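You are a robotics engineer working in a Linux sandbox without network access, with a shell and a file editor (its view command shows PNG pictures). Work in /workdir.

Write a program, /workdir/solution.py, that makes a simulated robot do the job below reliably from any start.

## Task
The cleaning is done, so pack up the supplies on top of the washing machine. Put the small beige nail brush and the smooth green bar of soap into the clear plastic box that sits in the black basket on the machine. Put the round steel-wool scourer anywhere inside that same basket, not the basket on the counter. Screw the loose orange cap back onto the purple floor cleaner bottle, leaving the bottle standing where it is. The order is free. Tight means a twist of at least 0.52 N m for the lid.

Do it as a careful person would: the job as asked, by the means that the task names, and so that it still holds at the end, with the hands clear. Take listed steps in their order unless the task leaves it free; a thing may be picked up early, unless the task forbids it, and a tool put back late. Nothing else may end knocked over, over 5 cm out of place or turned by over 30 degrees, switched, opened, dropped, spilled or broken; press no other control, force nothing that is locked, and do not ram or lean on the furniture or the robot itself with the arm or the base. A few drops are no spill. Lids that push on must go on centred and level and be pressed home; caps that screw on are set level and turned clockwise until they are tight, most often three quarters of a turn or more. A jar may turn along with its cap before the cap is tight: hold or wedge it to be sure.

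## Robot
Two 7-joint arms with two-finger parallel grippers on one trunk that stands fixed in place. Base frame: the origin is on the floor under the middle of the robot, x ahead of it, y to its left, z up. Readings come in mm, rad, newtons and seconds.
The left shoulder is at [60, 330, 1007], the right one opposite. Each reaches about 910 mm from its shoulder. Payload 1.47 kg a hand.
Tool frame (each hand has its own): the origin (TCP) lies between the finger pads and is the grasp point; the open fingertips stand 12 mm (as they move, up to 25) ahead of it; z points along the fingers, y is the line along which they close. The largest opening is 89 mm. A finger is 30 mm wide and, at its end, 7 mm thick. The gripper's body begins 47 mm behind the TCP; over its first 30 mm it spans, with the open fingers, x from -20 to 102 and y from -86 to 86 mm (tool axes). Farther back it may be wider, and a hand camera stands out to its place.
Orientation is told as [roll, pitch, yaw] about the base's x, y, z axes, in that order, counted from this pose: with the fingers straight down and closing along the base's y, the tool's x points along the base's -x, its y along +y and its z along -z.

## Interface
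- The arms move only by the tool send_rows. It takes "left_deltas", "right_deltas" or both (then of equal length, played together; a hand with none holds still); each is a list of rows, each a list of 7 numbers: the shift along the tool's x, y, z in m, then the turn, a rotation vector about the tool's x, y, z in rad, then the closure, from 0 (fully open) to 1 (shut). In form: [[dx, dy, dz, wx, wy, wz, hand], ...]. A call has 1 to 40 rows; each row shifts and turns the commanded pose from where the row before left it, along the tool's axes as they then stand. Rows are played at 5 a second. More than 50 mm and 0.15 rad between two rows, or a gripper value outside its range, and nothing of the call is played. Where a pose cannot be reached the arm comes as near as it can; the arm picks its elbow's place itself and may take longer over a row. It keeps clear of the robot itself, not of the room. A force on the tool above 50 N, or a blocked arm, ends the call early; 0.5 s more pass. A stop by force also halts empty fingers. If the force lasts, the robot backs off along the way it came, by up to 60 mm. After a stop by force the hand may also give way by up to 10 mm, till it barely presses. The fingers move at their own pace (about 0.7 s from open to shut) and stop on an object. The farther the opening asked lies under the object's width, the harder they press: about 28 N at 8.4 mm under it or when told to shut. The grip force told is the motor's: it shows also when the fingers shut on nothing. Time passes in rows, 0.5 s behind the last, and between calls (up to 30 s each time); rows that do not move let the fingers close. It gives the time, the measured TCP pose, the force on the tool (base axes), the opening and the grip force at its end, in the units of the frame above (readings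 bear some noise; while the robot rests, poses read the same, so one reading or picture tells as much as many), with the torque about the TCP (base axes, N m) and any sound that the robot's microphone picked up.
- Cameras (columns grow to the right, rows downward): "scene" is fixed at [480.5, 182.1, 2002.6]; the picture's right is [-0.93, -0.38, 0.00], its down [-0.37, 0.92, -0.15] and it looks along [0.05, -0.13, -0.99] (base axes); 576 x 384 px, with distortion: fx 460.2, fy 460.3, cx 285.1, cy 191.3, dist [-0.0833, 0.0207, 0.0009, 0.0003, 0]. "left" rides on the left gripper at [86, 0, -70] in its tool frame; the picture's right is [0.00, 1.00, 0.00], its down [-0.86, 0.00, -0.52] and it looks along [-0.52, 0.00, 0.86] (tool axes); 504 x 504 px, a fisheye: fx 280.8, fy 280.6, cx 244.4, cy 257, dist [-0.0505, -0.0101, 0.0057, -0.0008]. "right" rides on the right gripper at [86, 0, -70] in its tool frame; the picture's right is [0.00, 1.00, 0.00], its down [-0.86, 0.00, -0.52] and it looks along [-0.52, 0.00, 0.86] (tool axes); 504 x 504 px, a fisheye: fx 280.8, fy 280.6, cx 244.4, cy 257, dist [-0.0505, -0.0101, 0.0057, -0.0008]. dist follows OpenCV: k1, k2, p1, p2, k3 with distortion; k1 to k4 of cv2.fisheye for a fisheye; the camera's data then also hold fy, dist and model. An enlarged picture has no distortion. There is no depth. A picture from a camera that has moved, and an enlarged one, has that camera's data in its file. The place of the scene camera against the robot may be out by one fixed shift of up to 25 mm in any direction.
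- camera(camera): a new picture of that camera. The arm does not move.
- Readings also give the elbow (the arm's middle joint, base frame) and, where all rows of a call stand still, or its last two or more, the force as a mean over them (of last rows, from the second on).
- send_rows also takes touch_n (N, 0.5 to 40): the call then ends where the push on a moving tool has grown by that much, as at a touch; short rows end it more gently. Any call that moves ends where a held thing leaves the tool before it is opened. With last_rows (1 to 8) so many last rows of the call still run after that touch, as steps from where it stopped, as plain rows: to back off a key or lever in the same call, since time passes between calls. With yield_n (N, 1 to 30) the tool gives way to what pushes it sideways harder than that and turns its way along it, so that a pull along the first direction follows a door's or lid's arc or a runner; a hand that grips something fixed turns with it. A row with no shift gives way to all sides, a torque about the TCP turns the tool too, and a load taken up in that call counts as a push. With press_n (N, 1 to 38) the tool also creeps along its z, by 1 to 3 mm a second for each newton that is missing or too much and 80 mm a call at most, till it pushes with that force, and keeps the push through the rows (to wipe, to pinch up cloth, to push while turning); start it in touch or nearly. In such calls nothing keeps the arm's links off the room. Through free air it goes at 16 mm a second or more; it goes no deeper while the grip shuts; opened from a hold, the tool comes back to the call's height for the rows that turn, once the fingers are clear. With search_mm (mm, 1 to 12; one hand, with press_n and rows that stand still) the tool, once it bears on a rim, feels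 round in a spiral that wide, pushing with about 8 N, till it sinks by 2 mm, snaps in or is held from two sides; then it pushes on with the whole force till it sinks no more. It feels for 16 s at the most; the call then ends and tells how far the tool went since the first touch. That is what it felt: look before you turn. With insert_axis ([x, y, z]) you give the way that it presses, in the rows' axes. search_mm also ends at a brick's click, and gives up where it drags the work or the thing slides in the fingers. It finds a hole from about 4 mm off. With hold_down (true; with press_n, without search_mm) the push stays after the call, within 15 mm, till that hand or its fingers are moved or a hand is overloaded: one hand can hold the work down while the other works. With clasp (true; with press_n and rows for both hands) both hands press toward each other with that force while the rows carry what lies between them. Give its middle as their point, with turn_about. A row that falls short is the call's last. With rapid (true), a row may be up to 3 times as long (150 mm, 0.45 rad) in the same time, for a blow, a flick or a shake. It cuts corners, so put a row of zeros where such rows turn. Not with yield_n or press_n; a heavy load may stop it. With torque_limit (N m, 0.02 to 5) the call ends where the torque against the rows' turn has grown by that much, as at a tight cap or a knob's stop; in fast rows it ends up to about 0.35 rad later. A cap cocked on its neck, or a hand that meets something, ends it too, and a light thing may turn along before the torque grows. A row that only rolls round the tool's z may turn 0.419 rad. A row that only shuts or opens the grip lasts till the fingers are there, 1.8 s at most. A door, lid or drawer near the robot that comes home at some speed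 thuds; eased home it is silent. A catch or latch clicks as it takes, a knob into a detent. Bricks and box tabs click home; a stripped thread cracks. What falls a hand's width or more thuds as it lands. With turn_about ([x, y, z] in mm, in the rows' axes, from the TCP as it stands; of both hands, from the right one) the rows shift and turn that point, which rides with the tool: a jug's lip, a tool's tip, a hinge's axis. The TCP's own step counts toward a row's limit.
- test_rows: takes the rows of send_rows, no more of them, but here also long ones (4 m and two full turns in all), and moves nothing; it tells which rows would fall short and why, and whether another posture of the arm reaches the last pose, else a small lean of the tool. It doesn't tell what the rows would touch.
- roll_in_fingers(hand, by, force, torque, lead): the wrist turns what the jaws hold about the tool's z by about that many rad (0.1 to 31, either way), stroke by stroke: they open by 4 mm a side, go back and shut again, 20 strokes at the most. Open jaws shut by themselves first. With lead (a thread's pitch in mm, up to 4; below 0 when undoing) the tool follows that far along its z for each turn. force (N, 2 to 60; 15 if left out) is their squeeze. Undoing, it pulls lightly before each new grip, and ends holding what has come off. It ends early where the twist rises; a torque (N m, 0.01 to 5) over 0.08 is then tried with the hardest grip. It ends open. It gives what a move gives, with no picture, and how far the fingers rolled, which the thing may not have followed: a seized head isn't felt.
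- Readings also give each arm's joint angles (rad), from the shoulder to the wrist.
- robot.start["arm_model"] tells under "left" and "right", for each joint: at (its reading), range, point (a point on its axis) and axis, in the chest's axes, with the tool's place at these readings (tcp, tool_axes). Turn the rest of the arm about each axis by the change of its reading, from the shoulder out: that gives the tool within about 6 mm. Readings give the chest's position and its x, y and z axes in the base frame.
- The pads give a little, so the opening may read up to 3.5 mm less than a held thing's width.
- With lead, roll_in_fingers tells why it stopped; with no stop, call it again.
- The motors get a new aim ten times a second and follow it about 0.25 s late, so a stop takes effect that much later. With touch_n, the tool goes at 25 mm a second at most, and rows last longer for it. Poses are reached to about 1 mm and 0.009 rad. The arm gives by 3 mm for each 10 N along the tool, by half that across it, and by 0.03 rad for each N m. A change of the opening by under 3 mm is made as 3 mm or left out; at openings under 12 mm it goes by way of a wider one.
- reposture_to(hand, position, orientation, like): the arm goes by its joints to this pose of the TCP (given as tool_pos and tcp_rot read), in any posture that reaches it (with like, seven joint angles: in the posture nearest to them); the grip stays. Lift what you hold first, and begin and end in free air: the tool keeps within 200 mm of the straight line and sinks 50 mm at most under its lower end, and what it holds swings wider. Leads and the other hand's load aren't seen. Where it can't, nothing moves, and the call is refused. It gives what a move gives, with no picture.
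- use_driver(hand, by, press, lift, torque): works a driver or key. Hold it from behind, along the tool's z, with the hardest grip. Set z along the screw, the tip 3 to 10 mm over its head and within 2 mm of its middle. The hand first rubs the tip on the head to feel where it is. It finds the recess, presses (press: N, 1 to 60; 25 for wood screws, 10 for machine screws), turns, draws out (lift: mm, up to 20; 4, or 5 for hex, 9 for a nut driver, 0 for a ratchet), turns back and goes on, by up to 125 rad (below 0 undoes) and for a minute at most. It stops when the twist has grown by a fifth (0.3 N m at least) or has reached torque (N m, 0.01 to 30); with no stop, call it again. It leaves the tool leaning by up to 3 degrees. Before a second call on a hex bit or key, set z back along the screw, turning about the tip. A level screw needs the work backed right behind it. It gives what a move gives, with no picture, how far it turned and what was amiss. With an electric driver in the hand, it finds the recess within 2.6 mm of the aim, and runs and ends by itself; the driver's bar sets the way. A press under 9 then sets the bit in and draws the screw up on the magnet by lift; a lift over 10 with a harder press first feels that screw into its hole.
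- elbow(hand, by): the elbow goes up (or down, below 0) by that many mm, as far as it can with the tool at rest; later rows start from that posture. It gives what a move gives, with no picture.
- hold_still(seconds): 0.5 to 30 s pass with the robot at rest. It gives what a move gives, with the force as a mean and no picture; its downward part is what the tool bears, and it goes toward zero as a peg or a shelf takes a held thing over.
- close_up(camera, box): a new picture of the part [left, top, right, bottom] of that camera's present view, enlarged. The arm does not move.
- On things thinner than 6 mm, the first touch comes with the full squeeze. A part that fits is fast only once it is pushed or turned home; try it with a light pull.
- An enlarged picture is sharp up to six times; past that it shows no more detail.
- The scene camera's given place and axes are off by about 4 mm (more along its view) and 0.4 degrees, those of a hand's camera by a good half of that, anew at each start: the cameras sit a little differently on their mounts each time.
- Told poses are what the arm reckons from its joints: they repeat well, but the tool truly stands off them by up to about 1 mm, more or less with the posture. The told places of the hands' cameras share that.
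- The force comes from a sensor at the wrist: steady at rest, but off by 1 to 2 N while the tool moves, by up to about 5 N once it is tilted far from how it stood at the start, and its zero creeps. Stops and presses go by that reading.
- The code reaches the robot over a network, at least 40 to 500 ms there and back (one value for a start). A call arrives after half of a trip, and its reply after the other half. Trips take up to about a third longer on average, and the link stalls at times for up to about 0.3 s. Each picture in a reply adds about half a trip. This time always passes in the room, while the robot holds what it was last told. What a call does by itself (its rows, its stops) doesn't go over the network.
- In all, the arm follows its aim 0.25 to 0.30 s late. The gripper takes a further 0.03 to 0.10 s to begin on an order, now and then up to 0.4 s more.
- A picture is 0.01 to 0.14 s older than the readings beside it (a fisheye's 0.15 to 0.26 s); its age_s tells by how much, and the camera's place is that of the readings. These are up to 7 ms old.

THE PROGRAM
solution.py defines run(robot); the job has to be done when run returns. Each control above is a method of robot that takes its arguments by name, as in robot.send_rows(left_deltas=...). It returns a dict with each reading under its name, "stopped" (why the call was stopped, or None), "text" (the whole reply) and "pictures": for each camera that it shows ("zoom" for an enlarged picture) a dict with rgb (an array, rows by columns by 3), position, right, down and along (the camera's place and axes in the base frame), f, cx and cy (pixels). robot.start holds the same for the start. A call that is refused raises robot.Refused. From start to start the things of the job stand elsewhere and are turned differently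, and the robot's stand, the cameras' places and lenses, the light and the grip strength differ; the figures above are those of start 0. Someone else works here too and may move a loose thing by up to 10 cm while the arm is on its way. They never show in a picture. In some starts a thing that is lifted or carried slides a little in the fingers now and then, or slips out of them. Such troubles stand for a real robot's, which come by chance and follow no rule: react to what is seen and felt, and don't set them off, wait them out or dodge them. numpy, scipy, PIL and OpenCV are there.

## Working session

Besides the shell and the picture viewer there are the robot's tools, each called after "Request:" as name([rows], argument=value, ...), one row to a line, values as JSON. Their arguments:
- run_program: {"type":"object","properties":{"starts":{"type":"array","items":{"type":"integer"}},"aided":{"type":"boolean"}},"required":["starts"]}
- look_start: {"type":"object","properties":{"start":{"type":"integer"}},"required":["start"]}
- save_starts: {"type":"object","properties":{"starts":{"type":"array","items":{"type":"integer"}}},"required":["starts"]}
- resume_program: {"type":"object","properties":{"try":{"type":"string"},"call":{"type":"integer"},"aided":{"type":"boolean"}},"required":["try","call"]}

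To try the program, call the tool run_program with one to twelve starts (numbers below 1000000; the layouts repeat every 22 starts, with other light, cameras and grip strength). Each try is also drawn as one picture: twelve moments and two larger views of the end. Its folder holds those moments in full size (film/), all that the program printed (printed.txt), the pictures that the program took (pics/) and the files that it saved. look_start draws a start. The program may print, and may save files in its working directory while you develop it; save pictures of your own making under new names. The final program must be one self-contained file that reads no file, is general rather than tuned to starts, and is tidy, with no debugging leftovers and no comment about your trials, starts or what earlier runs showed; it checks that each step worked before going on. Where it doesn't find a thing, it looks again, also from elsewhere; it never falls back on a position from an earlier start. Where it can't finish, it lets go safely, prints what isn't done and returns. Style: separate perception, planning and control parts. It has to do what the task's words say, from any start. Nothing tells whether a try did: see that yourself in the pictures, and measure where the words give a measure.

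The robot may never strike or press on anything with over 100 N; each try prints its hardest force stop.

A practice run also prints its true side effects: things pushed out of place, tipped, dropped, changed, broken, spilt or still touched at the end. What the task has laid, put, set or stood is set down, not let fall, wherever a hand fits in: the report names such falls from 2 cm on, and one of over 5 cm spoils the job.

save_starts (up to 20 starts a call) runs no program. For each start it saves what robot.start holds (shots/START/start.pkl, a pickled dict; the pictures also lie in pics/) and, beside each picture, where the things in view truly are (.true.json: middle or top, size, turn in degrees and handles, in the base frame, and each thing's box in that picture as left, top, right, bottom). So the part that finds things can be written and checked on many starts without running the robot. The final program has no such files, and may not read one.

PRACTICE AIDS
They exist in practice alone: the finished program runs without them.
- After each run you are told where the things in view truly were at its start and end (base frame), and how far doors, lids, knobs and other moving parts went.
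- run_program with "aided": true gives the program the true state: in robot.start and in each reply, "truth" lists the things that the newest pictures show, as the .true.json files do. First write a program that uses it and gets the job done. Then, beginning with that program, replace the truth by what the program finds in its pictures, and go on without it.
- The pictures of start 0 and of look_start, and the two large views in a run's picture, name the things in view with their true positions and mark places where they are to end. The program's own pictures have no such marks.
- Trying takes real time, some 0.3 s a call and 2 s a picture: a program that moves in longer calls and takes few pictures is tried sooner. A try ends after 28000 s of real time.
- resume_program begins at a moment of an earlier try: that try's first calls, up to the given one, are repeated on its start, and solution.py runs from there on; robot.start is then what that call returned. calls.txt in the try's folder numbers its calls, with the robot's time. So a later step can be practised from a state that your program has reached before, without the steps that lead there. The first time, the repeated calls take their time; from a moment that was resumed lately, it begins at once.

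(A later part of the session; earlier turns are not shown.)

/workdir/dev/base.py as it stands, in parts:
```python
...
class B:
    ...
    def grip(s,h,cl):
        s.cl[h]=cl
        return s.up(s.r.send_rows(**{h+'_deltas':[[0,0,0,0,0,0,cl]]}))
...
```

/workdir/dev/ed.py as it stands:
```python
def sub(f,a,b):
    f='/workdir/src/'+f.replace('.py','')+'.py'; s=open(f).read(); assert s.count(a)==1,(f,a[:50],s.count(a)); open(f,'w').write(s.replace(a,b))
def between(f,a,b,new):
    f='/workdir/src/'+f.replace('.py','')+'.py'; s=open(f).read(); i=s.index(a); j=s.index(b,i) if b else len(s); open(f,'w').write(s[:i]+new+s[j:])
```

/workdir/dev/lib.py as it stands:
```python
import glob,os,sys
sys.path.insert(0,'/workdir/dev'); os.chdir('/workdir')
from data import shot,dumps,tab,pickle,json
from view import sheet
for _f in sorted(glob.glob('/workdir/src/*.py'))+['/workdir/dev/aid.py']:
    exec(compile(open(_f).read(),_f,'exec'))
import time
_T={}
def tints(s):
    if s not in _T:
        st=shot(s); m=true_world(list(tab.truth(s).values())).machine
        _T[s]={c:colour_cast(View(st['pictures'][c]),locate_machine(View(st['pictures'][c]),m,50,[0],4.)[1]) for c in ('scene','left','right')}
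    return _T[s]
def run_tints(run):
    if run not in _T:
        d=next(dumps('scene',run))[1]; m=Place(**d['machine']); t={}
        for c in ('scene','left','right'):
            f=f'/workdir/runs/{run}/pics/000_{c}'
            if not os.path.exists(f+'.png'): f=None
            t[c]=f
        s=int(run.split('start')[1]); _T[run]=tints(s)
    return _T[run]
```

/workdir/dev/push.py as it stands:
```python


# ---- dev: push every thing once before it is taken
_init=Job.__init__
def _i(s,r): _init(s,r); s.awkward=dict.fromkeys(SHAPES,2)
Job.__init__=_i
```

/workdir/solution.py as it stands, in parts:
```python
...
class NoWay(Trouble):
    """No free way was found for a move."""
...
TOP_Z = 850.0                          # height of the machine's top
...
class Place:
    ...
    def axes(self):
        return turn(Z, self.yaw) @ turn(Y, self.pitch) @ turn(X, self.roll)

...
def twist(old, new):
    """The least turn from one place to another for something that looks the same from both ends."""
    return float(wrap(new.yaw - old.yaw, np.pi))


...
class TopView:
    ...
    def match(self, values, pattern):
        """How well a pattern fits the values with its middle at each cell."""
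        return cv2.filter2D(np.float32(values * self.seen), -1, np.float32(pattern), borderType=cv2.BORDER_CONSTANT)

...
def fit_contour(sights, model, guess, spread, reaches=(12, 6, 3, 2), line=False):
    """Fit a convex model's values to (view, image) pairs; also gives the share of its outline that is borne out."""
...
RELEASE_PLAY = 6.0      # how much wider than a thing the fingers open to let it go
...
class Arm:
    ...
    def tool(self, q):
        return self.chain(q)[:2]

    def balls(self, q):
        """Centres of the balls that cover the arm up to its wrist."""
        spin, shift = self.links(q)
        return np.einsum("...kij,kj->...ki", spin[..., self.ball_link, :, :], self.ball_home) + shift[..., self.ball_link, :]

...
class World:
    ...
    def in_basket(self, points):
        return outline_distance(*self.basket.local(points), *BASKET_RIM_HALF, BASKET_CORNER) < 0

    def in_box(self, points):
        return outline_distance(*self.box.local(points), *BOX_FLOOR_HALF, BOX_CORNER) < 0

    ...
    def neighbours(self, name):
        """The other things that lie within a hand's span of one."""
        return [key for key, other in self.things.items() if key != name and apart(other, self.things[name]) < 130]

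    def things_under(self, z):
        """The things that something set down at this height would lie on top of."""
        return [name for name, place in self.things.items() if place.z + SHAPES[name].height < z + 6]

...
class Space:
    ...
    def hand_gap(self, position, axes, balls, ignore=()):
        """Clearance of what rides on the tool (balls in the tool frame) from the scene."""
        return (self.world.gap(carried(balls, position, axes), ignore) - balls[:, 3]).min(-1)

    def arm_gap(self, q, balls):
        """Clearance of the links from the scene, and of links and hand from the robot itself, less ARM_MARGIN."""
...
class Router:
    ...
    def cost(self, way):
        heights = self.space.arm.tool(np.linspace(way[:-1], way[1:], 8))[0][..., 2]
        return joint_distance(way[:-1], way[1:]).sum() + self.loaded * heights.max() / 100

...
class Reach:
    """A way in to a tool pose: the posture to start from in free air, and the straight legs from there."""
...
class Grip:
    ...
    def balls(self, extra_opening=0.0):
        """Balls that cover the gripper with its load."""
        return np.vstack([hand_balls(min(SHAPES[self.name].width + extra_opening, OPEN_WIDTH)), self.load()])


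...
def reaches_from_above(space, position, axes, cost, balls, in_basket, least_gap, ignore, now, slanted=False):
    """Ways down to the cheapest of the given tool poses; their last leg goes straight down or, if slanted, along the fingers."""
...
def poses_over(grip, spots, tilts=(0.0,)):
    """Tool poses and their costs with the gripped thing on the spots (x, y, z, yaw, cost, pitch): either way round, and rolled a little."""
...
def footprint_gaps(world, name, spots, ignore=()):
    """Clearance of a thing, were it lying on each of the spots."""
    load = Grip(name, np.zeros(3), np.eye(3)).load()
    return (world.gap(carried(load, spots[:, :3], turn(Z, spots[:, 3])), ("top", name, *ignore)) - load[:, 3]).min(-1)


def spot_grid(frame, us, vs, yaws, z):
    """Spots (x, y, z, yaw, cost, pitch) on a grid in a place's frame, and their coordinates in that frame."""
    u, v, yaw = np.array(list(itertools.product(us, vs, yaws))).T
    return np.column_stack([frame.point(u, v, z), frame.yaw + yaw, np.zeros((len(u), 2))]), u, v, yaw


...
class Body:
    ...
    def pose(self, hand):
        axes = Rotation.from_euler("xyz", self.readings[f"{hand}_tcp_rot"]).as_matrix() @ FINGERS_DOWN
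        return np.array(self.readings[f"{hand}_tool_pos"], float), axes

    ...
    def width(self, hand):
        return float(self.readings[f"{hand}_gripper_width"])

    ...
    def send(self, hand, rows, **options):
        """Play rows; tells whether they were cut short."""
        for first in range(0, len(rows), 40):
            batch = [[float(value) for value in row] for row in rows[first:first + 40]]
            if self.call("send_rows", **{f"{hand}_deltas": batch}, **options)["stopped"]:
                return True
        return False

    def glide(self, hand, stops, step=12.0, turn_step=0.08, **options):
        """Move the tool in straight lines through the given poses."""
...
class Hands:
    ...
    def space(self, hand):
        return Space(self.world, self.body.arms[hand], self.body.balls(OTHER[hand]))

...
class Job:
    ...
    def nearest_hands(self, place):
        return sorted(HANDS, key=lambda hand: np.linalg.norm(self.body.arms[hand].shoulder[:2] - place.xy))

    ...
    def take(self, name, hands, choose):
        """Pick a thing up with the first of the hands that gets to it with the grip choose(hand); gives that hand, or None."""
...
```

```bash
cd /workdir; cat > /tmp/tidy.py <<'EOF'
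import sys; sys.path.insert(0,'/workdir/dev')
from ed import sub
sub('d1_view', """            change = np.linalg.solve(weighted @ motion + np.diag(spread ** -2.0), weighted @ offset + (guess - values) / spread ** 2)
""", """            change = np.linalg.solve(weighted @ motion + np.diag(spread ** -2.0),
                                     weighted @ offset + (guess - values) / spread ** 2)
""")
sub('d2_find', """        sectors.append(-top.match(direction.real, weights * np.cos(2 * angle)) - top.match(direction.imag, weights * np.sin(2 * angle)))
""", """        sectors.append(-top.match(direction.real, weights * np.cos(2 * angle))
                       - top.match(direction.imag, weights * np.sin(2 * angle)))
""")
sub('d2_find', '''"""Fit a thing's pose to (view, image) pairs, then to the sharpest edges: (share of its outline that the images bear out, values)."""''',
 '''"""Fit a thing's pose to (view, image) pairs, then to the sharpest edges: (share of its outline that is seen, values)."""''')
sub('d2_find', """    starts = [(0, 0, 0, 0), (0, 0, 0, 0.2), (0, 0, 0, -0.2), (0, 0, 0, 0.4), (0, 0, 0, -0.4), (14, 0, 0, 0), (-14, 0, 0, 0), (0, 0, 12, 0)]
""", """    starts = [(0, 0, 0, pitch) for pitch in (0, 0.2, -0.2, 0.4, -0.4)] + [(14, 0, 0, 0), (-14, 0, 0, 0), (0, 0, 12, 0)]
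""")
sub('d2_find', """    fits = [fit_contour(sights, model, (guess.x, guess.y, guess.yaw + yaw, 0, 0), (25, 25, 0.6, 0.015, 0.015), reaches) for yaw in yaws]
""", """    spread = (25, 25, 0.6, 0.015, 0.015)
    fits = [fit_contour(sights, model, (guess.x, guess.y, guess.yaw + yaw, 0, 0), spread, reaches) for yaw in yaws]
""")
sub('e2_world', """            target = start + random.uniform(-0.1, 1.1, 7) * (goal - start) + random.normal(size=7) * (0.3, 0.3, 0.2, 0.4, 0.3, 0.3, 0.4)
            target = np.clip(target, *self.space.arm.limits.T)
""", """            target = start + random.uniform(-0.1, 1.1, 7) * (goal - start)
            target = np.clip(target + random.normal(size=7) * (0.3, 0.3, 0.2, 0.4, 0.3, 0.3, 0.4), *self.space.arm.limits.T)
""")
sub('e3_carry', '''"""Tool poses and their costs with the gripped thing on the spots (x, y, z, yaw, cost, pitch): either way round, and rolled a little."""''',
 '''"""Tool poses and costs with the held thing on the spots (x, y, z, yaw, cost, pitch): either way round, and rolled a little."""''')
sub('e3_carry', """    reaches = reaches_from_above(space, *poses_over(grip, spots, tilts), grip.balls(RELEASE_PLAY), space.world.in_basket(spots[0, :2]),
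                                 -1.0, [grip.name, *space.world.things_under(spots[0, 2])], now, grip.topples)
""", """    in_basket, ignore = space.world.in_basket(spots[0, :2]), [grip.name, *space.world.things_under(spots[0, 2])]
    reaches = reaches_from_above(space, *poses_over(grip, spots, tilts), grip.balls(RELEASE_PLAY), in_basket, -1.0, ignore, now,
                                 grip.topples)
""")
sub('e3_carry', """    return good and space.hand_gap(*space.arm.tool(path), balls, ("top", *ignore)).min() > -2 and space.arm_gap(path, balls).min() > -6
""", """    return (good and space.hand_gap(*space.arm.tool(path), balls, ("top", *ignore)).min() > -2
            and space.arm_gap(path, balls).min() > -6)
""")
sub('e3_carry', "def footprint_gaps(world, name, spots, ignore=()):", "def footprint_gaps(world, name, spots):")
sub('e3_carry', '("top", name, *ignore))', '("top", name))')
sub('e3_carry', """    packed = [other for other in ("soap", "brush") if other != name and other in world.things and world.in_box(world.things[other].xy)]
""", """    packed = [other for other in ("soap", "brush")
              if other != name and other in world.things and world.in_box(world.things[other].xy)]
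""")
sub('e3_carry', """    spots, u, _, yaw = spot_grid(world.machine, np.arange(-70, 120, 22), np.arange(-190, 200, 25), np.radians(np.arange(0, 180, 30)), TOP_Z)
""", """    yaws = np.radians(np.arange(0, 180, 30))
    spots, u, _, yaw = spot_grid(world.machine, np.arange(-70, 120, 22), np.arange(-190, 200, 25), yaws, TOP_Z)
""")
sub('e3_carry', '''"""Ways to look down at a point from three sides, best first. The hand keeps its axes, so that its camera's errors stay the same."""''',
 '''"""Ways to look down at a point from three sides, best first. The hand keeps its axes, so its camera's errors stay alike."""''')
sub('e3_carry', """    reaches = [Reach(q[k], [(position[index[k]], axes[index[k]]) for position in positions], path[k, -1], cost[k]) for k in np.flatnonzero(good)]
""", """    reaches = [Reach(q[k], [(position[index[k]], axes[index[k]]) for position in positions], path[k, -1], cost[k])
               for k in np.flatnonzero(good)]
""")
sub('f1_control', """        down = self.pose(hand)[1].T @ -Z
        self.send(hand, [[0, 0, 0, 0, 0, 0, self.closure[hand]]] * 5, may_stop=True, press_n=8, insert_axis=down.tolist(), **options)
""", """        down = (self.pose(hand)[1].T @ -Z).tolist()
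        self.send(hand, [[0, 0, 0, 0, 0, 0, self.closure[hand]]] * 5, may_stop=True, press_n=8, insert_axis=down, **options)
""")
sub('f1_control', "def glide(self, hand, stops, step=12.0, turn_step=0.08, **options):", "def glide(self, hand, stops, step=12.0, **options):")
sub('f1_control', "np.linalg.norm(spin) / turn_step", "np.linalg.norm(spin) / TURN_STEP")
sub('f1_control', """# ======================================================================================

class Body:""", """# ======================================================================================

TURN_STEP = 0.08        # how far the tool turns in one row


class Body:""")
sub('f2_skills', """        if reaches and not grip and reaches[0].opening < body.width(hand) - 3:
""", """        if not reaches:
            raise NoWay(f"the {hand} arm has no room there")
        if not grip and reaches[0].opening < body.width(hand) - 3:
""")
sub('f2_skills', """        entries = np.reshape([reach.entry for reach in reaches], (-1, 7))
        free = np.flatnonzero((space.arm_gap(entries, balls) > -4) & (space.hand_gap(*space.arm.tool(entries), balls) > 3)) if reaches else []
""", """        entries = np.array([reach.entry for reach in reaches])
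        free = np.flatnonzero((space.arm_gap(entries, balls) > -4) & (space.hand_gap(*space.arm.tool(entries), balls) > 3))
""")
sub('f2_skills', "for leg in range(len(reach.stops)):", "for _ in reach.stops:")
sub('f2_skills', '''"""Grip the cap and turn it for one stroke, in steps that cannot overshoot the twist aimed at; gives the angle and the twist."""''',
 '''"""Grip the cap and turn it for one stroke, in steps that cannot overshoot the twist aimed at: (angle, twist)."""''')
sub('z_run', "def take(self, name, hands, choose):", "def take(self, hands, choose):")
sub('z_run', "hand = self.take(name, self.nearest_hands(place), self.grip_for", "hand = self.take(self.nearest_hands(place), self.grip_for")
sub('z_run', """        hand = self.take(name, self.nearest_hands(goal), choose)
        if not hand and any(map(self.set_aside, [name, *self.world.neighbours(name)])):
            hand = self.take(name, self.nearest_hands(goal), choose)
""", """        hand = self.take(self.nearest_hands(goal), choose)
        if not hand and any(map(self.set_aside, [name, *self.world.neighbours(name)])):
            hand = self.take(self.nearest_hands(goal), choose)
""")
EOF
python3 /tmp/tidy.py && grep -n "TURN_STEP" src/*.py; grep -n "take\b\|\.take(" dev/log.py dev/fake.py dev/drop.py dev/push.py dev/slot.py; ./build.sh; awk 'length>132 {print FILENAME": "FNR": "length}' src/*.py; python3 -m pyflakes solution.py 2>&1 | head
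```

```text
src/f1_control.py:7:TURN_STEP = 0.08        # how far the tool turns in one row
src/f1_control.py:64:            count = int(np.ceil(max(np.linalg.norm(end - position) / step, np.linalg.norm(spin) / TURN_STEP, 1)))
2349 solution.py
python3.13: No module named pyflakes
```

```bash
cd /workdir/dev; export OMP_NUM_THREADS=1; time timeout 500 python3 fake.py 0 5 21 2>&1 | tail -30
```

```text
The cap is screwed on with 0.78 N m.
===== 0 LEFT [] cpu 26 calls 99 r cap:l20 lllrrrrrr soap:l0 lll brush:l-30 llll scourer:l0 lllll
The cap is screwed on with 0.78 N m.
===== 5 LEFT [] cpu 32 calls 116 r cap:l20 lllrrrrrr soap:l-10 lllll brush:r0 rrrrr brush:l-20 lll scourer:l-10 lllll
The cap is screwed on with 0.78 N m.
===== 21 LEFT [] cpu 28 calls 100 l cap:r0 rrrrlllllll soap:r0 rr brush:r10 rrrr scourer:r-10 rrrrr
real	1m27.168s
user	1m16.348s
sys	0m9.647s
```

```bash
cd /workdir; cp solution.py keep/v038.py
```

```text
(no output)
```

Request:
run_program(starts=[1012,1013,1014,1015,1016,1017,1018,1019,1020,1021,1022,1023])

```text
start 1012: the program ran to its end; ended at 363 s after 193 calls; force stops 0; side effects: none; picture: runs/038_start1012/film.png
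truly, at the start (base frame, mm): nail brush middle [690.0, -160.0, 867.0], turned 90.0 degrees; clear box top [668.0, 173.0, 858.0], turned 167.0 degrees; bar of soap middle [439.0, -161.0, 868.0], turned 92.0 degrees; steel scourer middle [397.0, -1.0, 867.0], turned 67.0 degrees; spare basket middle [676.0, 195.0, 923.0], turned 167.0 degrees; cleaner bottle middle [400.0, 200.0, 974.0], turned -89.0 degrees; washer power button middle [388.0, -52.0, 850.0], slid to -0.0 (shut 0.0, open 2.0); washer start button middle [407.0, -87.0, 850.0], slid to -0.0 (shut 0.0, open 2.0); lid middle [400.0, 110.0, 862.0], turned 0.0 degrees
truly, at the end (base frame, mm): nail brush middle [707.0, 164.0, 875.0], turned 107.0 degrees; bar of soap middle [634.0, 181.0, 873.0], turned 77.0 degrees; steel scourer middle [651.0, 172.0, 902.0], turned -119.0 degrees; spare basket middle [676.0, 195.0, 923.0], turned 167.0 degrees; cleaner bottle middle [398.0, 201.0, 974.0], turned -87.0 degrees; lid middle [398.0, 201.0, 1090.0], turned 169.0 degrees
truly, parts that move: washer power button slides from 0 (shut) to 2 (open) mm: -0 at the start, -0 to -0 on the way, -0 at the end; washer start button slides from 0 (shut) to 2 (open) mm: -0 at the start, -0 to -0 on the way, -0 at the end; washing machine lid turns from 0 (shut) to 98 (open) degrees: -0 at the start, -0 to -0 on the way, -0 at the end; first louvre pane turns from 0 (shut) to 55 (open) degrees: 0 at the start, 0 to 0 on the way, 0 at the end; second louvre pane turns from 0 (shut) to 55 (open) degrees: 0 at the start, 0 to 0 on the way, 0 at the end
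The cap is screwed on with 0.81 N m.
Trouble: stopped in row 7 (left hand): the held thing left the tool; the commanded pose is now the measured one
All is packed, and the cap is tight.

start 1013: the program ran to its end; ended at 246 s after 159 calls; force stops 0; side effects: none; picture: runs/038_start1013/film.png
truly, at the start (base frame, mm): nail brush middle [690.0, -210.0, 867.0], turned 90.0 degrees; clear box top [713.0, 96.0, 858.0], turned -143.0 degrees; bar of soap middle [439.0, -212.0, 867.0], turned 92.0 degrees; steel scourer middle [388.0, -30.0, 867.0], turned 33.0 degrees; spare basket middle [700.0, 116.0, 923.0], turned -143.0 degrees; cleaner bottle middle [394.0, 190.0, 975.0], turned 0.0 degrees; washer start button middle [407.0, -137.0, 850.0], slid to -0.0 (shut 0.0, open 2.0); washer power button middle [388.0, -102.0, 850.0], slid to -0.0 (shut 0.0, open 2.0); lid middle [400.0, 60.0, 862.0], turned 0.0 degrees
truly, at the end (base frame, mm): nail brush middle [740.0, 121.0, 875.0], turned 170.0 degrees; bar of soap middle [682.0, 73.0, 873.0], turned 127.0 degrees; steel scourer middle [700.0, 79.0, 903.0], turned -180.0 degrees; spare basket middle [700.0, 116.0, 923.0], turned -143.0 degrees; cleaner bottle middle [395.0, 188.0, 974.0], turned 3.0 degrees; lid middle [395.0, 188.0, 1090.0], turned 163.0 degrees; first louvre pane middle [175.0, 588.0, 1424.0], turned to 0.0 degrees (shut 0.0, open 55.0)
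truly, parts that move: washer start button slides from 0 (shut) to 2 (open) mm: -0 at the start, -0 to -0 on the way, -0 at the end; washer power button slides from 0 (shut) to 2 (open) mm: -0 at the start, -0 to -0 on the way, -0 at the end; washing machine lid turns from 0 (shut) to 98 (open) degrees: -0 at the start, -0 to -0 on the way, -0 at the end; first louvre pane turns from 0 (shut) to 55 (open) degrees: 0 at the start, 0 to 0 on the way, 0 at the end; washer water valve turns from 0 (shut) to 90 (open) degrees: -0 at the start, -0 to -0 on the way, -0 at the end
The cap is screwed on with 0.76 N m.
All is packed, and the cap is tight.

start 1014: the program ran to its end; ended at 302 s after 204 calls; force stops 0; side effects: none; picture: runs/038_start1014/film.png
truly, at the start (base frame, mm): nail brush middle [740.0, -210.0, 867.0], turned 90.0 degrees; clear box top [756.0, 128.0, 858.0], turned -38.0 degrees; bar of soap middle [489.0, -211.0, 868.0], turned 92.0 degrees; steel scourer middle [460.0, -33.0, 867.0], turned 0.0 degrees; spare basket middle [740.0, 110.0, 923.0], turned -38.0 degrees; cleaner bottle middle [452.0, 157.0, 974.0], turned -95.0 degrees; checked cloth middle [543.0, -659.0, 933.0], its own corners [[548.0, -564.0, 861.0], [535.0, -758.0, 858.0], [561.0, -757.0, 894.0], [568.0, -554.0, 896.0]], 15% lying open; cleaning basket middle [665.0, -670.0, 923.0], turned -90.0 degrees; lid middle [450.0, 60.0, 862.0], turned 0.0 degrees
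truly, at the end (base frame, mm): nail brush middle [793.0, 96.0, 875.0], turned -129.0 degrees; bar of soap middle [724.0, 151.0, 873.0], turned -129.0 degrees; steel scourer middle [764.0, 132.0, 890.0], turned -8.0 degrees; spare basket middle [740.0, 110.0, 923.0], turned -38.0 degrees; cleaner bottle middle [449.0, 158.0, 974.0], turned -94.0 degrees; lid middle [449.0, 158.0, 1090.0], turned 101.0 degrees; first louvre pane middle [225.0, 588.0, 1424.0], turned to 0.0 degrees (shut 0.0, open 55.0); laundry soap block middle [372.0, 631.0, 1382.0], turned 3.0 degrees; second louvre pane middle [225.0, 588.0, 1492.0], turned to 0.0 degrees (shut 0.0, open 55.0)
truly, parts that move: washer power button slides from 0 (shut) to 2 (open) mm: -0 at the start, -0 to -0 on the way, -0 at the end; washer start button slides from 0 (shut) to 2 (open) mm: -0 at the start, -0 to -0 on the way, -0 at the end; washing machine lid turns from 0 (shut) to 98 (open) degrees: -0 at the start, -0 to -0 on the way, -0 at the end; first louvre pane turns from 0 (shut) to 55 (open) degrees: 0 at the start, 0 to 0 on the way, 0 at the end; second louvre pane turns from 0 (shut) to 55 (open) degrees: 0 at the start, 0 to 0 on the way, 0 at the end; glass spray trigger turns from 0 (shut) to 20 (open) degrees: -0 at the start, -0 to -0 on the way, -0 at the end
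The cap is screwed on with 0.78 N m.
All is packed, and the cap is tight.

start 1015: the program ran to its end; ended at 275 s after 157 calls; force stops 0; side effects: none; picture: runs/038_start1015/film.png
truly, at the start (base frame, mm): nail brush middle [690.0, -210.0, 867.0], turned 90.0 degrees; clear box top [716.0, 118.0, 858.0], turned -66.0 degrees; bar of soap middle [439.0, -211.0, 868.0], turned 92.0 degrees; steel scourer middle [392.0, -47.0, 867.0], turned -151.0 degrees; spare basket middle [693.0, 110.0, 923.0], turned -66.0 degrees; cleaner bottle middle [409.0, 175.0, 974.0], turned -112.0 degrees
truly, at the end (base frame, mm): nail brush middle [731.0, 82.0, 875.0], turned 174.0 degrees; bar of soap middle [702.0, 150.0, 873.0], turned -155.0 degrees; steel scourer middle [711.0, 135.0, 903.0], turned 52.0 degrees; spare basket middle [693.0, 110.0, 923.0], turned -66.0 degrees; cleaner bottle middle [409.0, 174.0, 974.0], turned -112.0 degrees; lid middle [409.0, 174.0, 1090.0], turned 161.0 degrees
truly, parts that move: washer power button slides from 0 (shut) to 2 (open) mm: -0 at the start, -0 to -0 on the way, -0 at the end; washer start button slides from 0 (shut) to 2 (open) mm: -0 at the start, -0 to -0 on the way, -0 at the end; washing machine lid turns from 0 (shut) to 98 (open) degrees: -0 at the start, -0 to -0 on the way, -0 at the end; first louvre pane turns from 0 (shut) to 55 (open) degrees: 0 at the start, 0 to 0 on the way, 0 at the end; second louvre pane turns from 0 (shut) to 55 (open) degrees: 0 at the start, 0 to 0 on the way, 0 at the end; louvre lever turns from 0 (shut) to 55 (open) degrees: 0 at the start, 0 to 0 on the way, 0 at the end
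The cap is screwed on with 0.77 N m.
All is packed, and the cap is tight.

start 1016: the program ran to its end; ended at 373 s after 214 calls; force stops 0; side effects: none; picture: runs/038_start1016/film.png
truly, at the start (base frame, mm): nail brush middle [690.0, -210.0, 867.0], turned 90.0 degrees; clear box top [723.0, 179.0, 858.0], turned -153.0 degrees; bar of soap middle [439.0, -211.0, 868.0], turned 92.0 degrees; steel scourer middle [395.0, -39.0, 867.0], turned 177.0 degrees; spare basket middle [714.0, 201.0, 923.0], turned -153.0 degrees; cleaner bottle middle [396.0, 153.0, 974.0], turned 106.0 degrees; washer power button middle [388.0, -102.0, 850.0], slid to -0.0 (shut 0.0, open 2.0); washer start button middle [407.0, -137.0, 850.0], slid to -0.0 (shut 0.0, open 2.0); lid middle [400.0, 60.0, 862.0], turned 0.0 degrees
truly, at the end (base frame, mm): nail brush middle [749.0, 191.0, 875.0], turned 117.0 degrees; bar of soap middle [689.0, 161.0, 873.0], turned 118.0 degrees; steel scourer middle [704.0, 171.0, 903.0], turned 22.0 degrees; spare basket middle [714.0, 201.0, 923.0], turned -153.0 degrees; cleaner bottle middle [397.0, 153.0, 974.0], turned 106.0 degrees; lid middle [397.0, 153.0, 1090.0], turned 162.0 degrees
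truly, parts that move: washer power button slides from 0 (shut) to 2 (open) mm: -0 at the start, -0 to -0 on the way, -0 at the end; washer start button slides from 0 (shut) to 2 (open) mm: -0 at the start, -0 to -0 on the way, -0 at the end; washing machine lid turns from 0 (shut) to 98 (open) degrees: -0 at the start, -0 to -0 on the way, -0 at the end; first louvre pane turns from 0 (shut) to 55 (open) degrees: 0 at the start, 0 to 0 on the way, 0 at the end; second louvre pane turns from 0 (shut) to 55 (open) degrees: 0 at the start, 0 to 0 on the way, 0 at the end; louvre lever turns from 0 (shut) to 55 (open) degrees: 0 at the start, 0 to 0 on the way, 0 at the end
Trouble: there is no room to hold the bottle
The cap is screwed on with 0.75 N m.
All is packed, and the cap is tight.

start 1017: the program ran to its end; ended at 292 s after 203 calls; force stops 0; side effects: none; picture: runs/038_start1017/film.png
truly, at the start (base frame, mm): nail brush middle [790.0, -210.0, 867.0], turned 90.0 degrees; clear box top [764.0, 133.0, 858.0], turned 97.0 degrees; bar of soap middle [539.0, -211.0, 868.0], turned 92.0 degrees; steel scourer middle [496.0, -23.0, 867.0], turned 70.0 degrees; spare basket middle [788.0, 134.0, 923.0], turned 96.0 degrees; cleaner bottle middle [505.0, 158.0, 974.0], turned 82.0 degrees; lid middle [500.0, 60.0, 862.0], turned 0.0 degrees
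truly, at the end (base frame, mm): nail brush middle [790.0, -210.0, 867.0], turned 90.0 degrees; bar of soap middle [775.0, 92.0, 873.0], turned 158.0 degrees; steel scourer middle [771.0, 104.0, 904.0], turned -13.0 degrees; spare basket middle [788.0, 134.0, 923.0], turned 97.0 degrees; cleaner bottle middle [504.0, 159.0, 974.0], turned 83.0 degrees; clear plastic box middle [764.0, 133.0, 887.0], turned 97.0 degrees; spare checked cloth middle [910.0, 136.0, 933.0], its own corners [[925.0, 34.0, 861.0], [903.0, 233.0, 859.0], [879.0, 233.0, 894.0], [895.0, 30.0, 895.0]], 16% lying open; lid middle [504.0, 159.0, 1090.0], turned 114.0 degrees; washing machine lid middle [752.0, 29.0, 843.0], turned to -0.0 degrees (shut 0.0, open 98.0); washer power button middle [488.0, -102.0, 850.0], slid to -0.0 (shut 0.0, open 2.0); washer start button middle [507.0, -137.0, 850.0], slid to -0.0 (shut 0.0, open 2.0)
truly, parts that move: washer power button slides from 0 (shut) to 2 (open) mm: -0 at the start, -0 to -0 on the way, -0 at the end; washer start button slides from 0 (shut) to 2 (open) mm: -0 at the start, -0 to -0 on the way, -0 at the end; washing machine lid turns from 0 (shut) to 98 (open) degrees: -0 at the start, -0 to -0 on the way, -0 at the end
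The cap is screwed on with 0.77 N m.
Trouble: the left arm has no room there
Trouble: the left arm has no room there
Trouble: the left arm has no room there
Trouble: the left arm has no room there
Trouble: the left arm has no room there
Trouble: the left arm has no room there
Trouble: the left arm has no room there
Trouble: the left arm has no room there
Trouble: the left arm has no room there
Trouble: the left arm has no room there
Trouble: the left arm has no room there
Trouble: the left arm has no room there
Trouble: the left arm has no room there
Trouble: the left arm has no room there
Trouble: the left arm has no room there
Trouble: the left arm has no room there
Trouble: the left arm has no room there
Trouble: the left arm has no room there
Not done: the nail brush is not in the box

start 1018: the program ran to its end; ended at 311 s after 194 calls; force stops 0; side effects: none; picture: runs/038_start1018/film.png
truly, at the start (base frame, mm): nail brush middle [740.0, -210.0, 867.0], turned 90.0 degrees; clear box top [761.0, 117.0, 858.0], turned 177.0 degrees; bar of soap middle [489.0, -211.0, 868.0], turned 92.0 degrees; steel scourer middle [451.0, -44.0, 867.0], turned -179.0 degrees; spare basket middle [764.0, 141.0, 923.0], turned 177.0 degrees; cleaner bottle middle [448.0, 151.0, 974.0], turned -71.0 degrees; lid middle [450.0, 60.0, 862.0], turned 0.0 degrees; washer power button middle [438.0, -102.0, 850.0], slid to -0.0 (shut 0.0, open 2.0); washer start button middle [457.0, -137.0, 850.0], slid to -0.0 (shut 0.0, open 2.0)
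truly, at the end (base frame, mm): nail brush middle [722.0, 118.0, 875.0], turned 132.0 degrees; clear box top [760.0, 117.0, 858.0], turned 177.0 degrees; bar of soap middle [802.0, 111.0, 873.0], turned 118.0 degrees; steel scourer middle [786.0, 116.0, 904.0], turned -62.0 degrees; spare basket middle [764.0, 141.0, 923.0], turned 177.0 degrees; cleaner bottle middle [447.0, 152.0, 974.0], turned -74.0 degrees; lid middle [447.0, 152.0, 1090.0], turned 129.0 degrees; first louvre pane middle [225.0, 588.0, 1424.0], turned to 0.0 degrees (shut 0.0, open 55.0); second louvre pane middle [225.0, 588.0, 1492.0], turned to 0.0 degrees (shut 0.0, open 55.0)
truly, parts that move: washer power button slides from 0 (shut) to 2 (open) mm: -0 at the start, -0 to -0 on the way, -0 at the end; washer start button slides from 0 (shut) to 2 (open) mm: -0 at the start, -0 to -0 on the way, -0 at the end; washing machine lid turns from 0 (shut) to 98 (open) degrees: -0 at the start, -0 to -0 on the way, -0 at the end; first louvre pane turns from 0 (shut) to 55 (open) degrees: 0 at the start, 0 to 0 on the way, 0 at the end; second louvre pane turns from 0 (shut) to 55 (open) degrees: 0 at the start, 0 to 0 on the way, 0 at the end
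The cap is screwed on with 0.77 N m.
All is packed, and the cap is tight.

start 1019: the program ran to its end; ended at 231 s after 160 calls; force stops 0; side effects: none; picture: runs/038_start1019/film.png
truly, at the start (base frame, mm): nail brush middle [690.0, -210.0, 867.0], turned 90.0 degrees; clear box top [667.0, 106.0, 858.0], turned 139.0 degrees; bar of soap middle [439.0, -211.0, 868.0], turned 92.0 degrees; steel scourer middle [400.0, -31.0, 867.0], turned -40.0 degrees; spare basket middle [684.0, 122.0, 923.0], turned 138.0 degrees; cleaner bottle middle [406.0, 219.0, 974.0], turned 108.0 degrees; lid middle [400.0, 60.0, 862.0], turned 0.0 degrees; washer start button middle [407.0, -137.0, 850.0], slid to -0.0 (shut 0.0, open 2.0); washer power button middle [388.0, -102.0, 850.0], slid to -0.0 (shut 0.0, open 2.0)
truly, at the end (base frame, mm): nail brush middle [644.0, 124.0, 875.0], turned 63.0 degrees; clear box top [667.0, 106.0, 858.0], turned 138.0 degrees; bar of soap middle [695.0, 80.0, 873.0], turned 49.0 degrees; steel scourer middle [683.0, 92.0, 903.0], turned 126.0 degrees; spare basket middle [684.0, 122.0, 923.0], turned 139.0 degrees; cleaner bottle middle [406.0, 217.0, 974.0], turned 101.0 degrees; lid middle [406.0, 217.0, 1090.0], turned 93.0 degrees
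truly, parts that move: washer start button slides from 0 (shut) to 2 (open) mm: -0 at the start, -0 to -0 on the way, -0 at the end; washer power button slides from 0 (shut) to 2 (open) mm: -0 at the start, -0 to -0 on the way, -0 at the end; washing machine lid turns from 0 (shut) to 98 (open) degrees: -0 at the start, -0 to -0 on the way, -0 at the end; washer water valve turns from 0 (shut) to 90 (open) degrees: -0 at the start, -0 to -0 on the way, -0 at the end; first louvre pane turns from 0 (shut) to 55 (open) degrees: 0 at the start, 0 to 0 on the way, 0 at the end; second louvre pane turns from 0 (shut) to 55 (open) degrees: 0 at the start, 0 to 0 on the way, 0 at the end; louvre lever turns from 0 (shut) to 55 (open) degrees: 0 at the start, 0 to 0 on the way, 0 at the end
The cap is screwed on with 0.84 N m.
All is packed, and the cap is tight.

start 1020: the program ran to its end; ended at 376 s after 242 calls; force stops 0; side effects: none; picture: runs/038_start1020/film.png
truly, at the start (base frame, mm): nail brush middle [790.0, -210.0, 867.0], turned 90.0 degrees; clear box top [780.0, 249.0, 858.0], turned 74.0 degrees; bar of soap middle [539.0, -211.0, 867.0], turned 92.0 degrees; steel scourer middle [503.0, -51.0, 867.0], turned -144.0 degrees; spare basket middle [802.0, 240.0, 923.0], turned 74.0 degrees; cleaner bottle middle [494.0, 190.0, 975.0], turned 0.0 degrees; washer power button middle [488.0, -102.0, 850.0], slid to -0.0 (shut 0.0, open 2.0); washer start button middle [507.0, -137.0, 850.0], slid to -0.0 (shut 0.0, open 2.0); lid middle [500.0, 60.0, 862.0], turned 0.0 degrees
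truly, at the end (base frame, mm): nail brush middle [788.0, 282.0, 875.0], turned 14.0 degrees; bar of soap middle [770.0, 208.0, 873.0], turned 133.0 degrees; steel scourer middle [776.0, 227.0, 903.0], turned 125.0 degrees; spare basket middle [802.0, 240.0, 923.0], turned 74.0 degrees; cleaner bottle middle [495.0, 190.0, 974.0], turned 0.0 degrees; lid middle [495.0, 190.0, 1090.0], turned 175.0 degrees; first louvre pane middle [275.0, 588.0, 1424.0], turned to 0.0 degrees (shut 0.0, open 55.0); laundry soap block middle [422.0, 631.0, 1382.0], turned 3.0 degrees
truly, parts that move: washer power button slides from 0 (shut) to 2 (open) mm: -0 at the start, -0 to -0 on the way, -0 at the end; washer start button slides from 0 (shut) to 2 (open) mm: -0 at the start, -0 to -0 on the way, -0 at the end; washing machine lid turns from 0 (shut) to 98 (open) degrees: -0 at the start, -0 to -0 on the way, -0 at the end; first louvre pane turns from 0 (shut) to 55 (open) degrees: 0 at the start, 0 to 0 on the way, 0 at the end; washer water valve turns from 0 (shut) to 90 (open) degrees: -0 at the start, -0 to -0 on the way, -0 at the end
The cap is screwed on with 0.75 N m.
Trouble: stopped (left hand): the held thing left the tool; the commanded pose is now the measured one
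Trouble: stopped in row 10 (left hand): the held thing left the tool; the commanded pose is now the measured one
All is packed, and the cap is tight.

start 1021: the program ran to its end; ended at 313 s after 179 calls; force stops 0; side effects: none; picture: runs/038_start1021/film.png
truly, at the start (base frame, mm): nail brush middle [790.0, -210.0, 867.0], turned 90.0 degrees; clear box top [807.0, 105.0, 858.0], turned -145.0 degrees; bar of soap middle [539.0, -212.0, 867.0], turned 92.0 degrees; steel scourer middle [501.0, -39.0, 867.0], turned -106.0 degrees; spare basket middle [795.0, 126.0, 923.0], turned -145.0 degrees; cleaner bottle middle [494.0, 190.0, 975.0], turned 0.0 degrees; washer power button middle [488.0, -102.0, 850.0], slid to -0.0 (shut 0.0, open 2.0); washer start button middle [507.0, -137.0, 850.0], slid to -0.0 (shut 0.0, open 2.0); lid middle [500.0, 60.0, 862.0], turned 0.0 degrees
truly, at the end (base frame, mm): nail brush middle [835.0, 127.0, 875.0], turned 139.0 degrees; bar of soap middle [778.0, 90.0, 873.0], turned 126.0 degrees; steel scourer middle [794.0, 98.0, 903.0], turned 139.0 degrees; spare basket middle [795.0, 126.0, 923.0], turned -145.0 degrees; cleaner bottle middle [496.0, 189.0, 974.0], turned 0.0 degrees; lid middle [496.0, 189.0, 1090.0], turned -139.0 degrees; first louvre pane middle [275.0, 588.0, 1424.0], turned to 0.0 degrees (shut 0.0, open 55.0); laundry soap block middle [422.0, 631.0, 1382.0], turned 3.0 degrees; second louvre pane middle [275.0, 588.0, 1492.0], turned to 0.0 degrees (shut 0.0, open 55.0)
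truly, parts that move: washer power button slides from 0 (shut) to 2 (open) mm: -0 at the start, -0 to -0 on the way, -0 at the end; washer start button slides from 0 (shut) to 2 (open) mm: -0 at the start, -0 to -0 on the way, -0 at the end; washing machine lid turns from 0 (shut) to 98 (open) degrees: -0 at the start, -0 to -0 on the way, -0 at the end; washer water valve turns from 0 (shut) to 90 (open) degrees: -0 at the start, -0 to -0 on the way, -0 at the end; first louvre pane turns from 0 (shut) to 55 (open) degrees: 0 at the start, 0 to 0 on the way, 0 at the end; second louvre pane turns from 0 (shut) to 55 (open) degrees: 0 at the start, 0 to 0 on the way, 0 at the end
The cap is screwed on with 0.76 N m.
All is packed, and the cap is tight.

start 1022: the program ran to its end; ended at 250 s after 172 calls; force stops 0; side effects: none; picture: runs/038_start1022/film.png
truly, at the start (base frame, mm): nail brush middle [690.0, -160.0, 867.0], turned 90.0 degrees; clear box top [680.0, 279.0, 858.0], turned 102.0 degrees; bar of soap middle [439.0, -162.0, 867.0], turned 92.0 degrees; steel scourer middle [400.0, -29.0, 869.0], turned 154.0 degrees; spare basket middle [704.0, 282.0, 923.0], turned 102.0 degrees; cleaner bottle middle [394.0, 241.0, 975.0], turned 1.0 degrees; lid middle [400.0, 110.0, 862.0], turned 0.0 degrees; checked cloth middle [493.0, -609.0, 933.0], its own corners [[498.0, -514.0, 861.0], [485.0, -708.0, 858.0], [511.0, -707.0, 894.0], [518.0, -504.0, 896.0]], 15% lying open
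truly, at the end (base frame, mm): nail brush middle [679.0, 317.0, 875.0], turned -126.0 degrees; bar of soap middle [689.0, 242.0, 873.0], turned -168.0 degrees; steel scourer middle [684.0, 252.0, 905.0], turned 61.0 degrees; spare basket middle [704.0, 282.0, 923.0], turned 102.0 degrees; cleaner bottle middle [395.0, 240.0, 974.0], turned 4.0 degrees; lid middle [395.0, 240.0, 1090.0], turned 102.0 degrees; old coir scourer middle [75.0, 584.0, 1364.0]; first louvre pane middle [175.0, 638.0, 1424.0], turned to 0.0 degrees (shut 0.0, open 55.0)
truly, parts that move: washer power button slides from 0 (shut) to 2 (open) mm: -0 at the start, -0 to -0 on the way, -0 at the end; washer start button slides from 0 (shut) to 2 (open) mm: -0 at the start, -0 to -0 on the way, -0 at the end; washing machine lid turns from 0 (shut) to 98 (open) degrees: -0 at the start, -0 to -0 on the way, -0 at the end; washer water valve turns from 0 (shut) to 90 (open) degrees: -0 at the start, -0 to -0 on the way, -0 at the end; first louvre pane turns from 0 (shut) to 55 (open) degrees: 0 at the start, 0 to 0 on the way, 0 at the end
The cap is screwed on with 0.78 N m.
All is packed, and the cap is tight.

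start 1023: the program ran to its end; ended at 504 s after 337 calls; force stops 0; side effects: none; picture: runs/038_start1023/film.png
truly, at the start (base frame, mm): nail brush middle [690.0, -210.0, 867.0], turned 90.0 degrees; clear box top [835.0, 210.0, 858.0], turned -96.0 degrees; bar of soap middle [439.0, -211.0, 868.0], turned 92.0 degrees; steel scourer middle [383.0, -28.0, 867.0], turned 84.0 degrees; spare basket middle [810.0, 215.0, 923.0], turned -96.0 degrees; cleaner bottle middle [394.0, 190.0, 975.0], turned 0.0 degrees; washer power button middle [388.0, -102.0, 850.0], slid to -0.0 (shut 0.0, open 2.0); washer start button middle [407.0, -137.0, 850.0], slid to -0.0 (shut 0.0, open 2.0); lid middle [400.0, 60.0, 862.0], turned 0.0 degrees
truly, at the end (base frame, mm): nail brush middle [828.0, 165.0, 875.0], turned 143.0 degrees; bar of soap middle [840.0, 247.0, 873.0], turned 173.0 degrees; steel scourer middle [840.0, 227.0, 902.0], turned -103.0 degrees; spare basket middle [810.0, 215.0, 923.0], turned -96.0 degrees; cleaner bottle middle [396.0, 190.0, 974.0], turned 1.0 degrees; lid middle [396.0, 190.0, 1090.0], turned -79.0 degrees
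truly, parts that move: washer power button slides from 0 (shut) to 2 (open) mm: -0 at the start, -0 to -0 on the way, -0 at the end; washer start button slides from 0 (shut) to 2 (open) mm: -0 at the start, -0 to -0 on the way, -0 at the end; washing machine lid turns from 0 (shut) to 98 (open) degrees: -0 at the start, -0 to -0 on the way, -0 at the end; first louvre pane turns from 0 (shut) to 55 (open) degrees: 0 at the start, 0 to 0 on the way, 0 at the end
Trouble: stopped in row 10 (left hand): the held thing left the tool; the commanded pose is now the measured one
Trouble: the fingers did not get hold of the bottle
Trouble: stopped in row 10 (left hand): the held thing left the tool; the commanded pose is now the measured one
Trouble: stopped in row 7 (left hand): the held thing left the tool; the commanded pose is now the measured one
The cap is screwed on with 0.77 N m.
Trouble: stopped (left hand): the held thing left the tool; the commanded pose is now the measured one
All is packed, and the cap is tight.
```

```bash
cd /workdir; ls runs/038_start1017; cat runs/038_start1017/calls.txt | cut -c1-160 | sed -n 95,210p
```

```text
calls.txt
film
film.png
pics
printed.txt
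solution.py
95 149.2 s camera
96 149.7 s close_up
97 150.9 s send_rows
98 153.7 s send_rows
99 155.3 s send_rows
100 158.3 s send_rows
101 160.4 s reposture_to
102 163.1 s reposture_to
103 163.4 s camera
104 164.8 s send_rows
105 166.8 s reposture_to
106 167.1 s camera
107 170.3 s send_rows
108 170.6 s camera
109 172.0 s send_rows
110 178.0 s send_rows
111 179.7 s send_rows
112 183.8 s send_rows
113 184.1 s camera
114 184.5 s close_up
115 185.0 s camera
116 185.7 s close_up
117 191.8 s hold_still
118 192.0 s camera
119 192.6 s close_up
120 193.1 s camera
121 193.7 s close_up
122 195.7 s hold_still
123 196.0 s camera
124 196.7 s close_up
125 197.1 s camera
126 197.7 s close_up
127 199.8 s hold_still
128 200.1 s camera
129 200.6 s close_up
130 201.1 s camera
131 201.7 s close_up
132 203.7 s hold_still
133 204.0 s camera
134 204.6 s close_up
135 205.1 s camera
136 205.7 s close_up
137 207.7 s hold_still
138 208.0 s camera
139 208.7 s close_up
140 209.1 s camera
141 209.8 s close_up
142 211.8 s hold_still
143 212.1 s camera
144 212.8 s close_up
145 213.2 s camera
146 213.8 s close_up
147 215.8 s hold_still
148 216.0 s camera
149 216.7 s close_up
150 217.1 s camera
151 217.6 s close_up
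152 219.6 s hold_still
153 219.9 s camera
154 220.6 s close_up
155 221.1 s camera
156 221.6 s close_up
157 223.6 s hold_still
158 223.9 s camera
159 224.4 s close_up
160 224.9 s camera
161 225.6 s close_up
162 227.7 s hold_still
163 227.9 s camera
164 228.5 s close_up
165 229.0 s camera
166 229.5 s close_up
167 231.5 s hold_still
168 231.8 s camera
169 232.4 s close_up
170 232.8 s camera
171 233.4 s close_up
172 235.3 s hold_still
173 235.6 s camera
174 236.2 s close_up
175 242.0 s reposture_to
176 244.5 s reposture_to
177 244.8 s camera
178 245.2 s close_up
179 247.2 s send_rows
180 249.1 s send_rows
181 249.6 s camera
182 250.0 s close_up
183 251.3 s send_rows
184 254.3 s send_rows
185 255.8 s send_rows
186 257.6 s send_rows
187 260.2 s send_rows
188 262.7 s reposture_to
189 265.2 s reposture_to
190 265.5 s camera
191 268.6 s send_rows
192 268.8 s camera
193 270.1 s send_rows
194 275.8 s send_rows
195 277.9 s send_rows
196 282.0 s send_rows
197 282.3 s camera
198 282.8 s close_up
199 284.8 s hold_still
200 286.6 s hold_still
201 288.4 s hold_still
202 290.1 s hold_still
203 292.2 s hold_still
```

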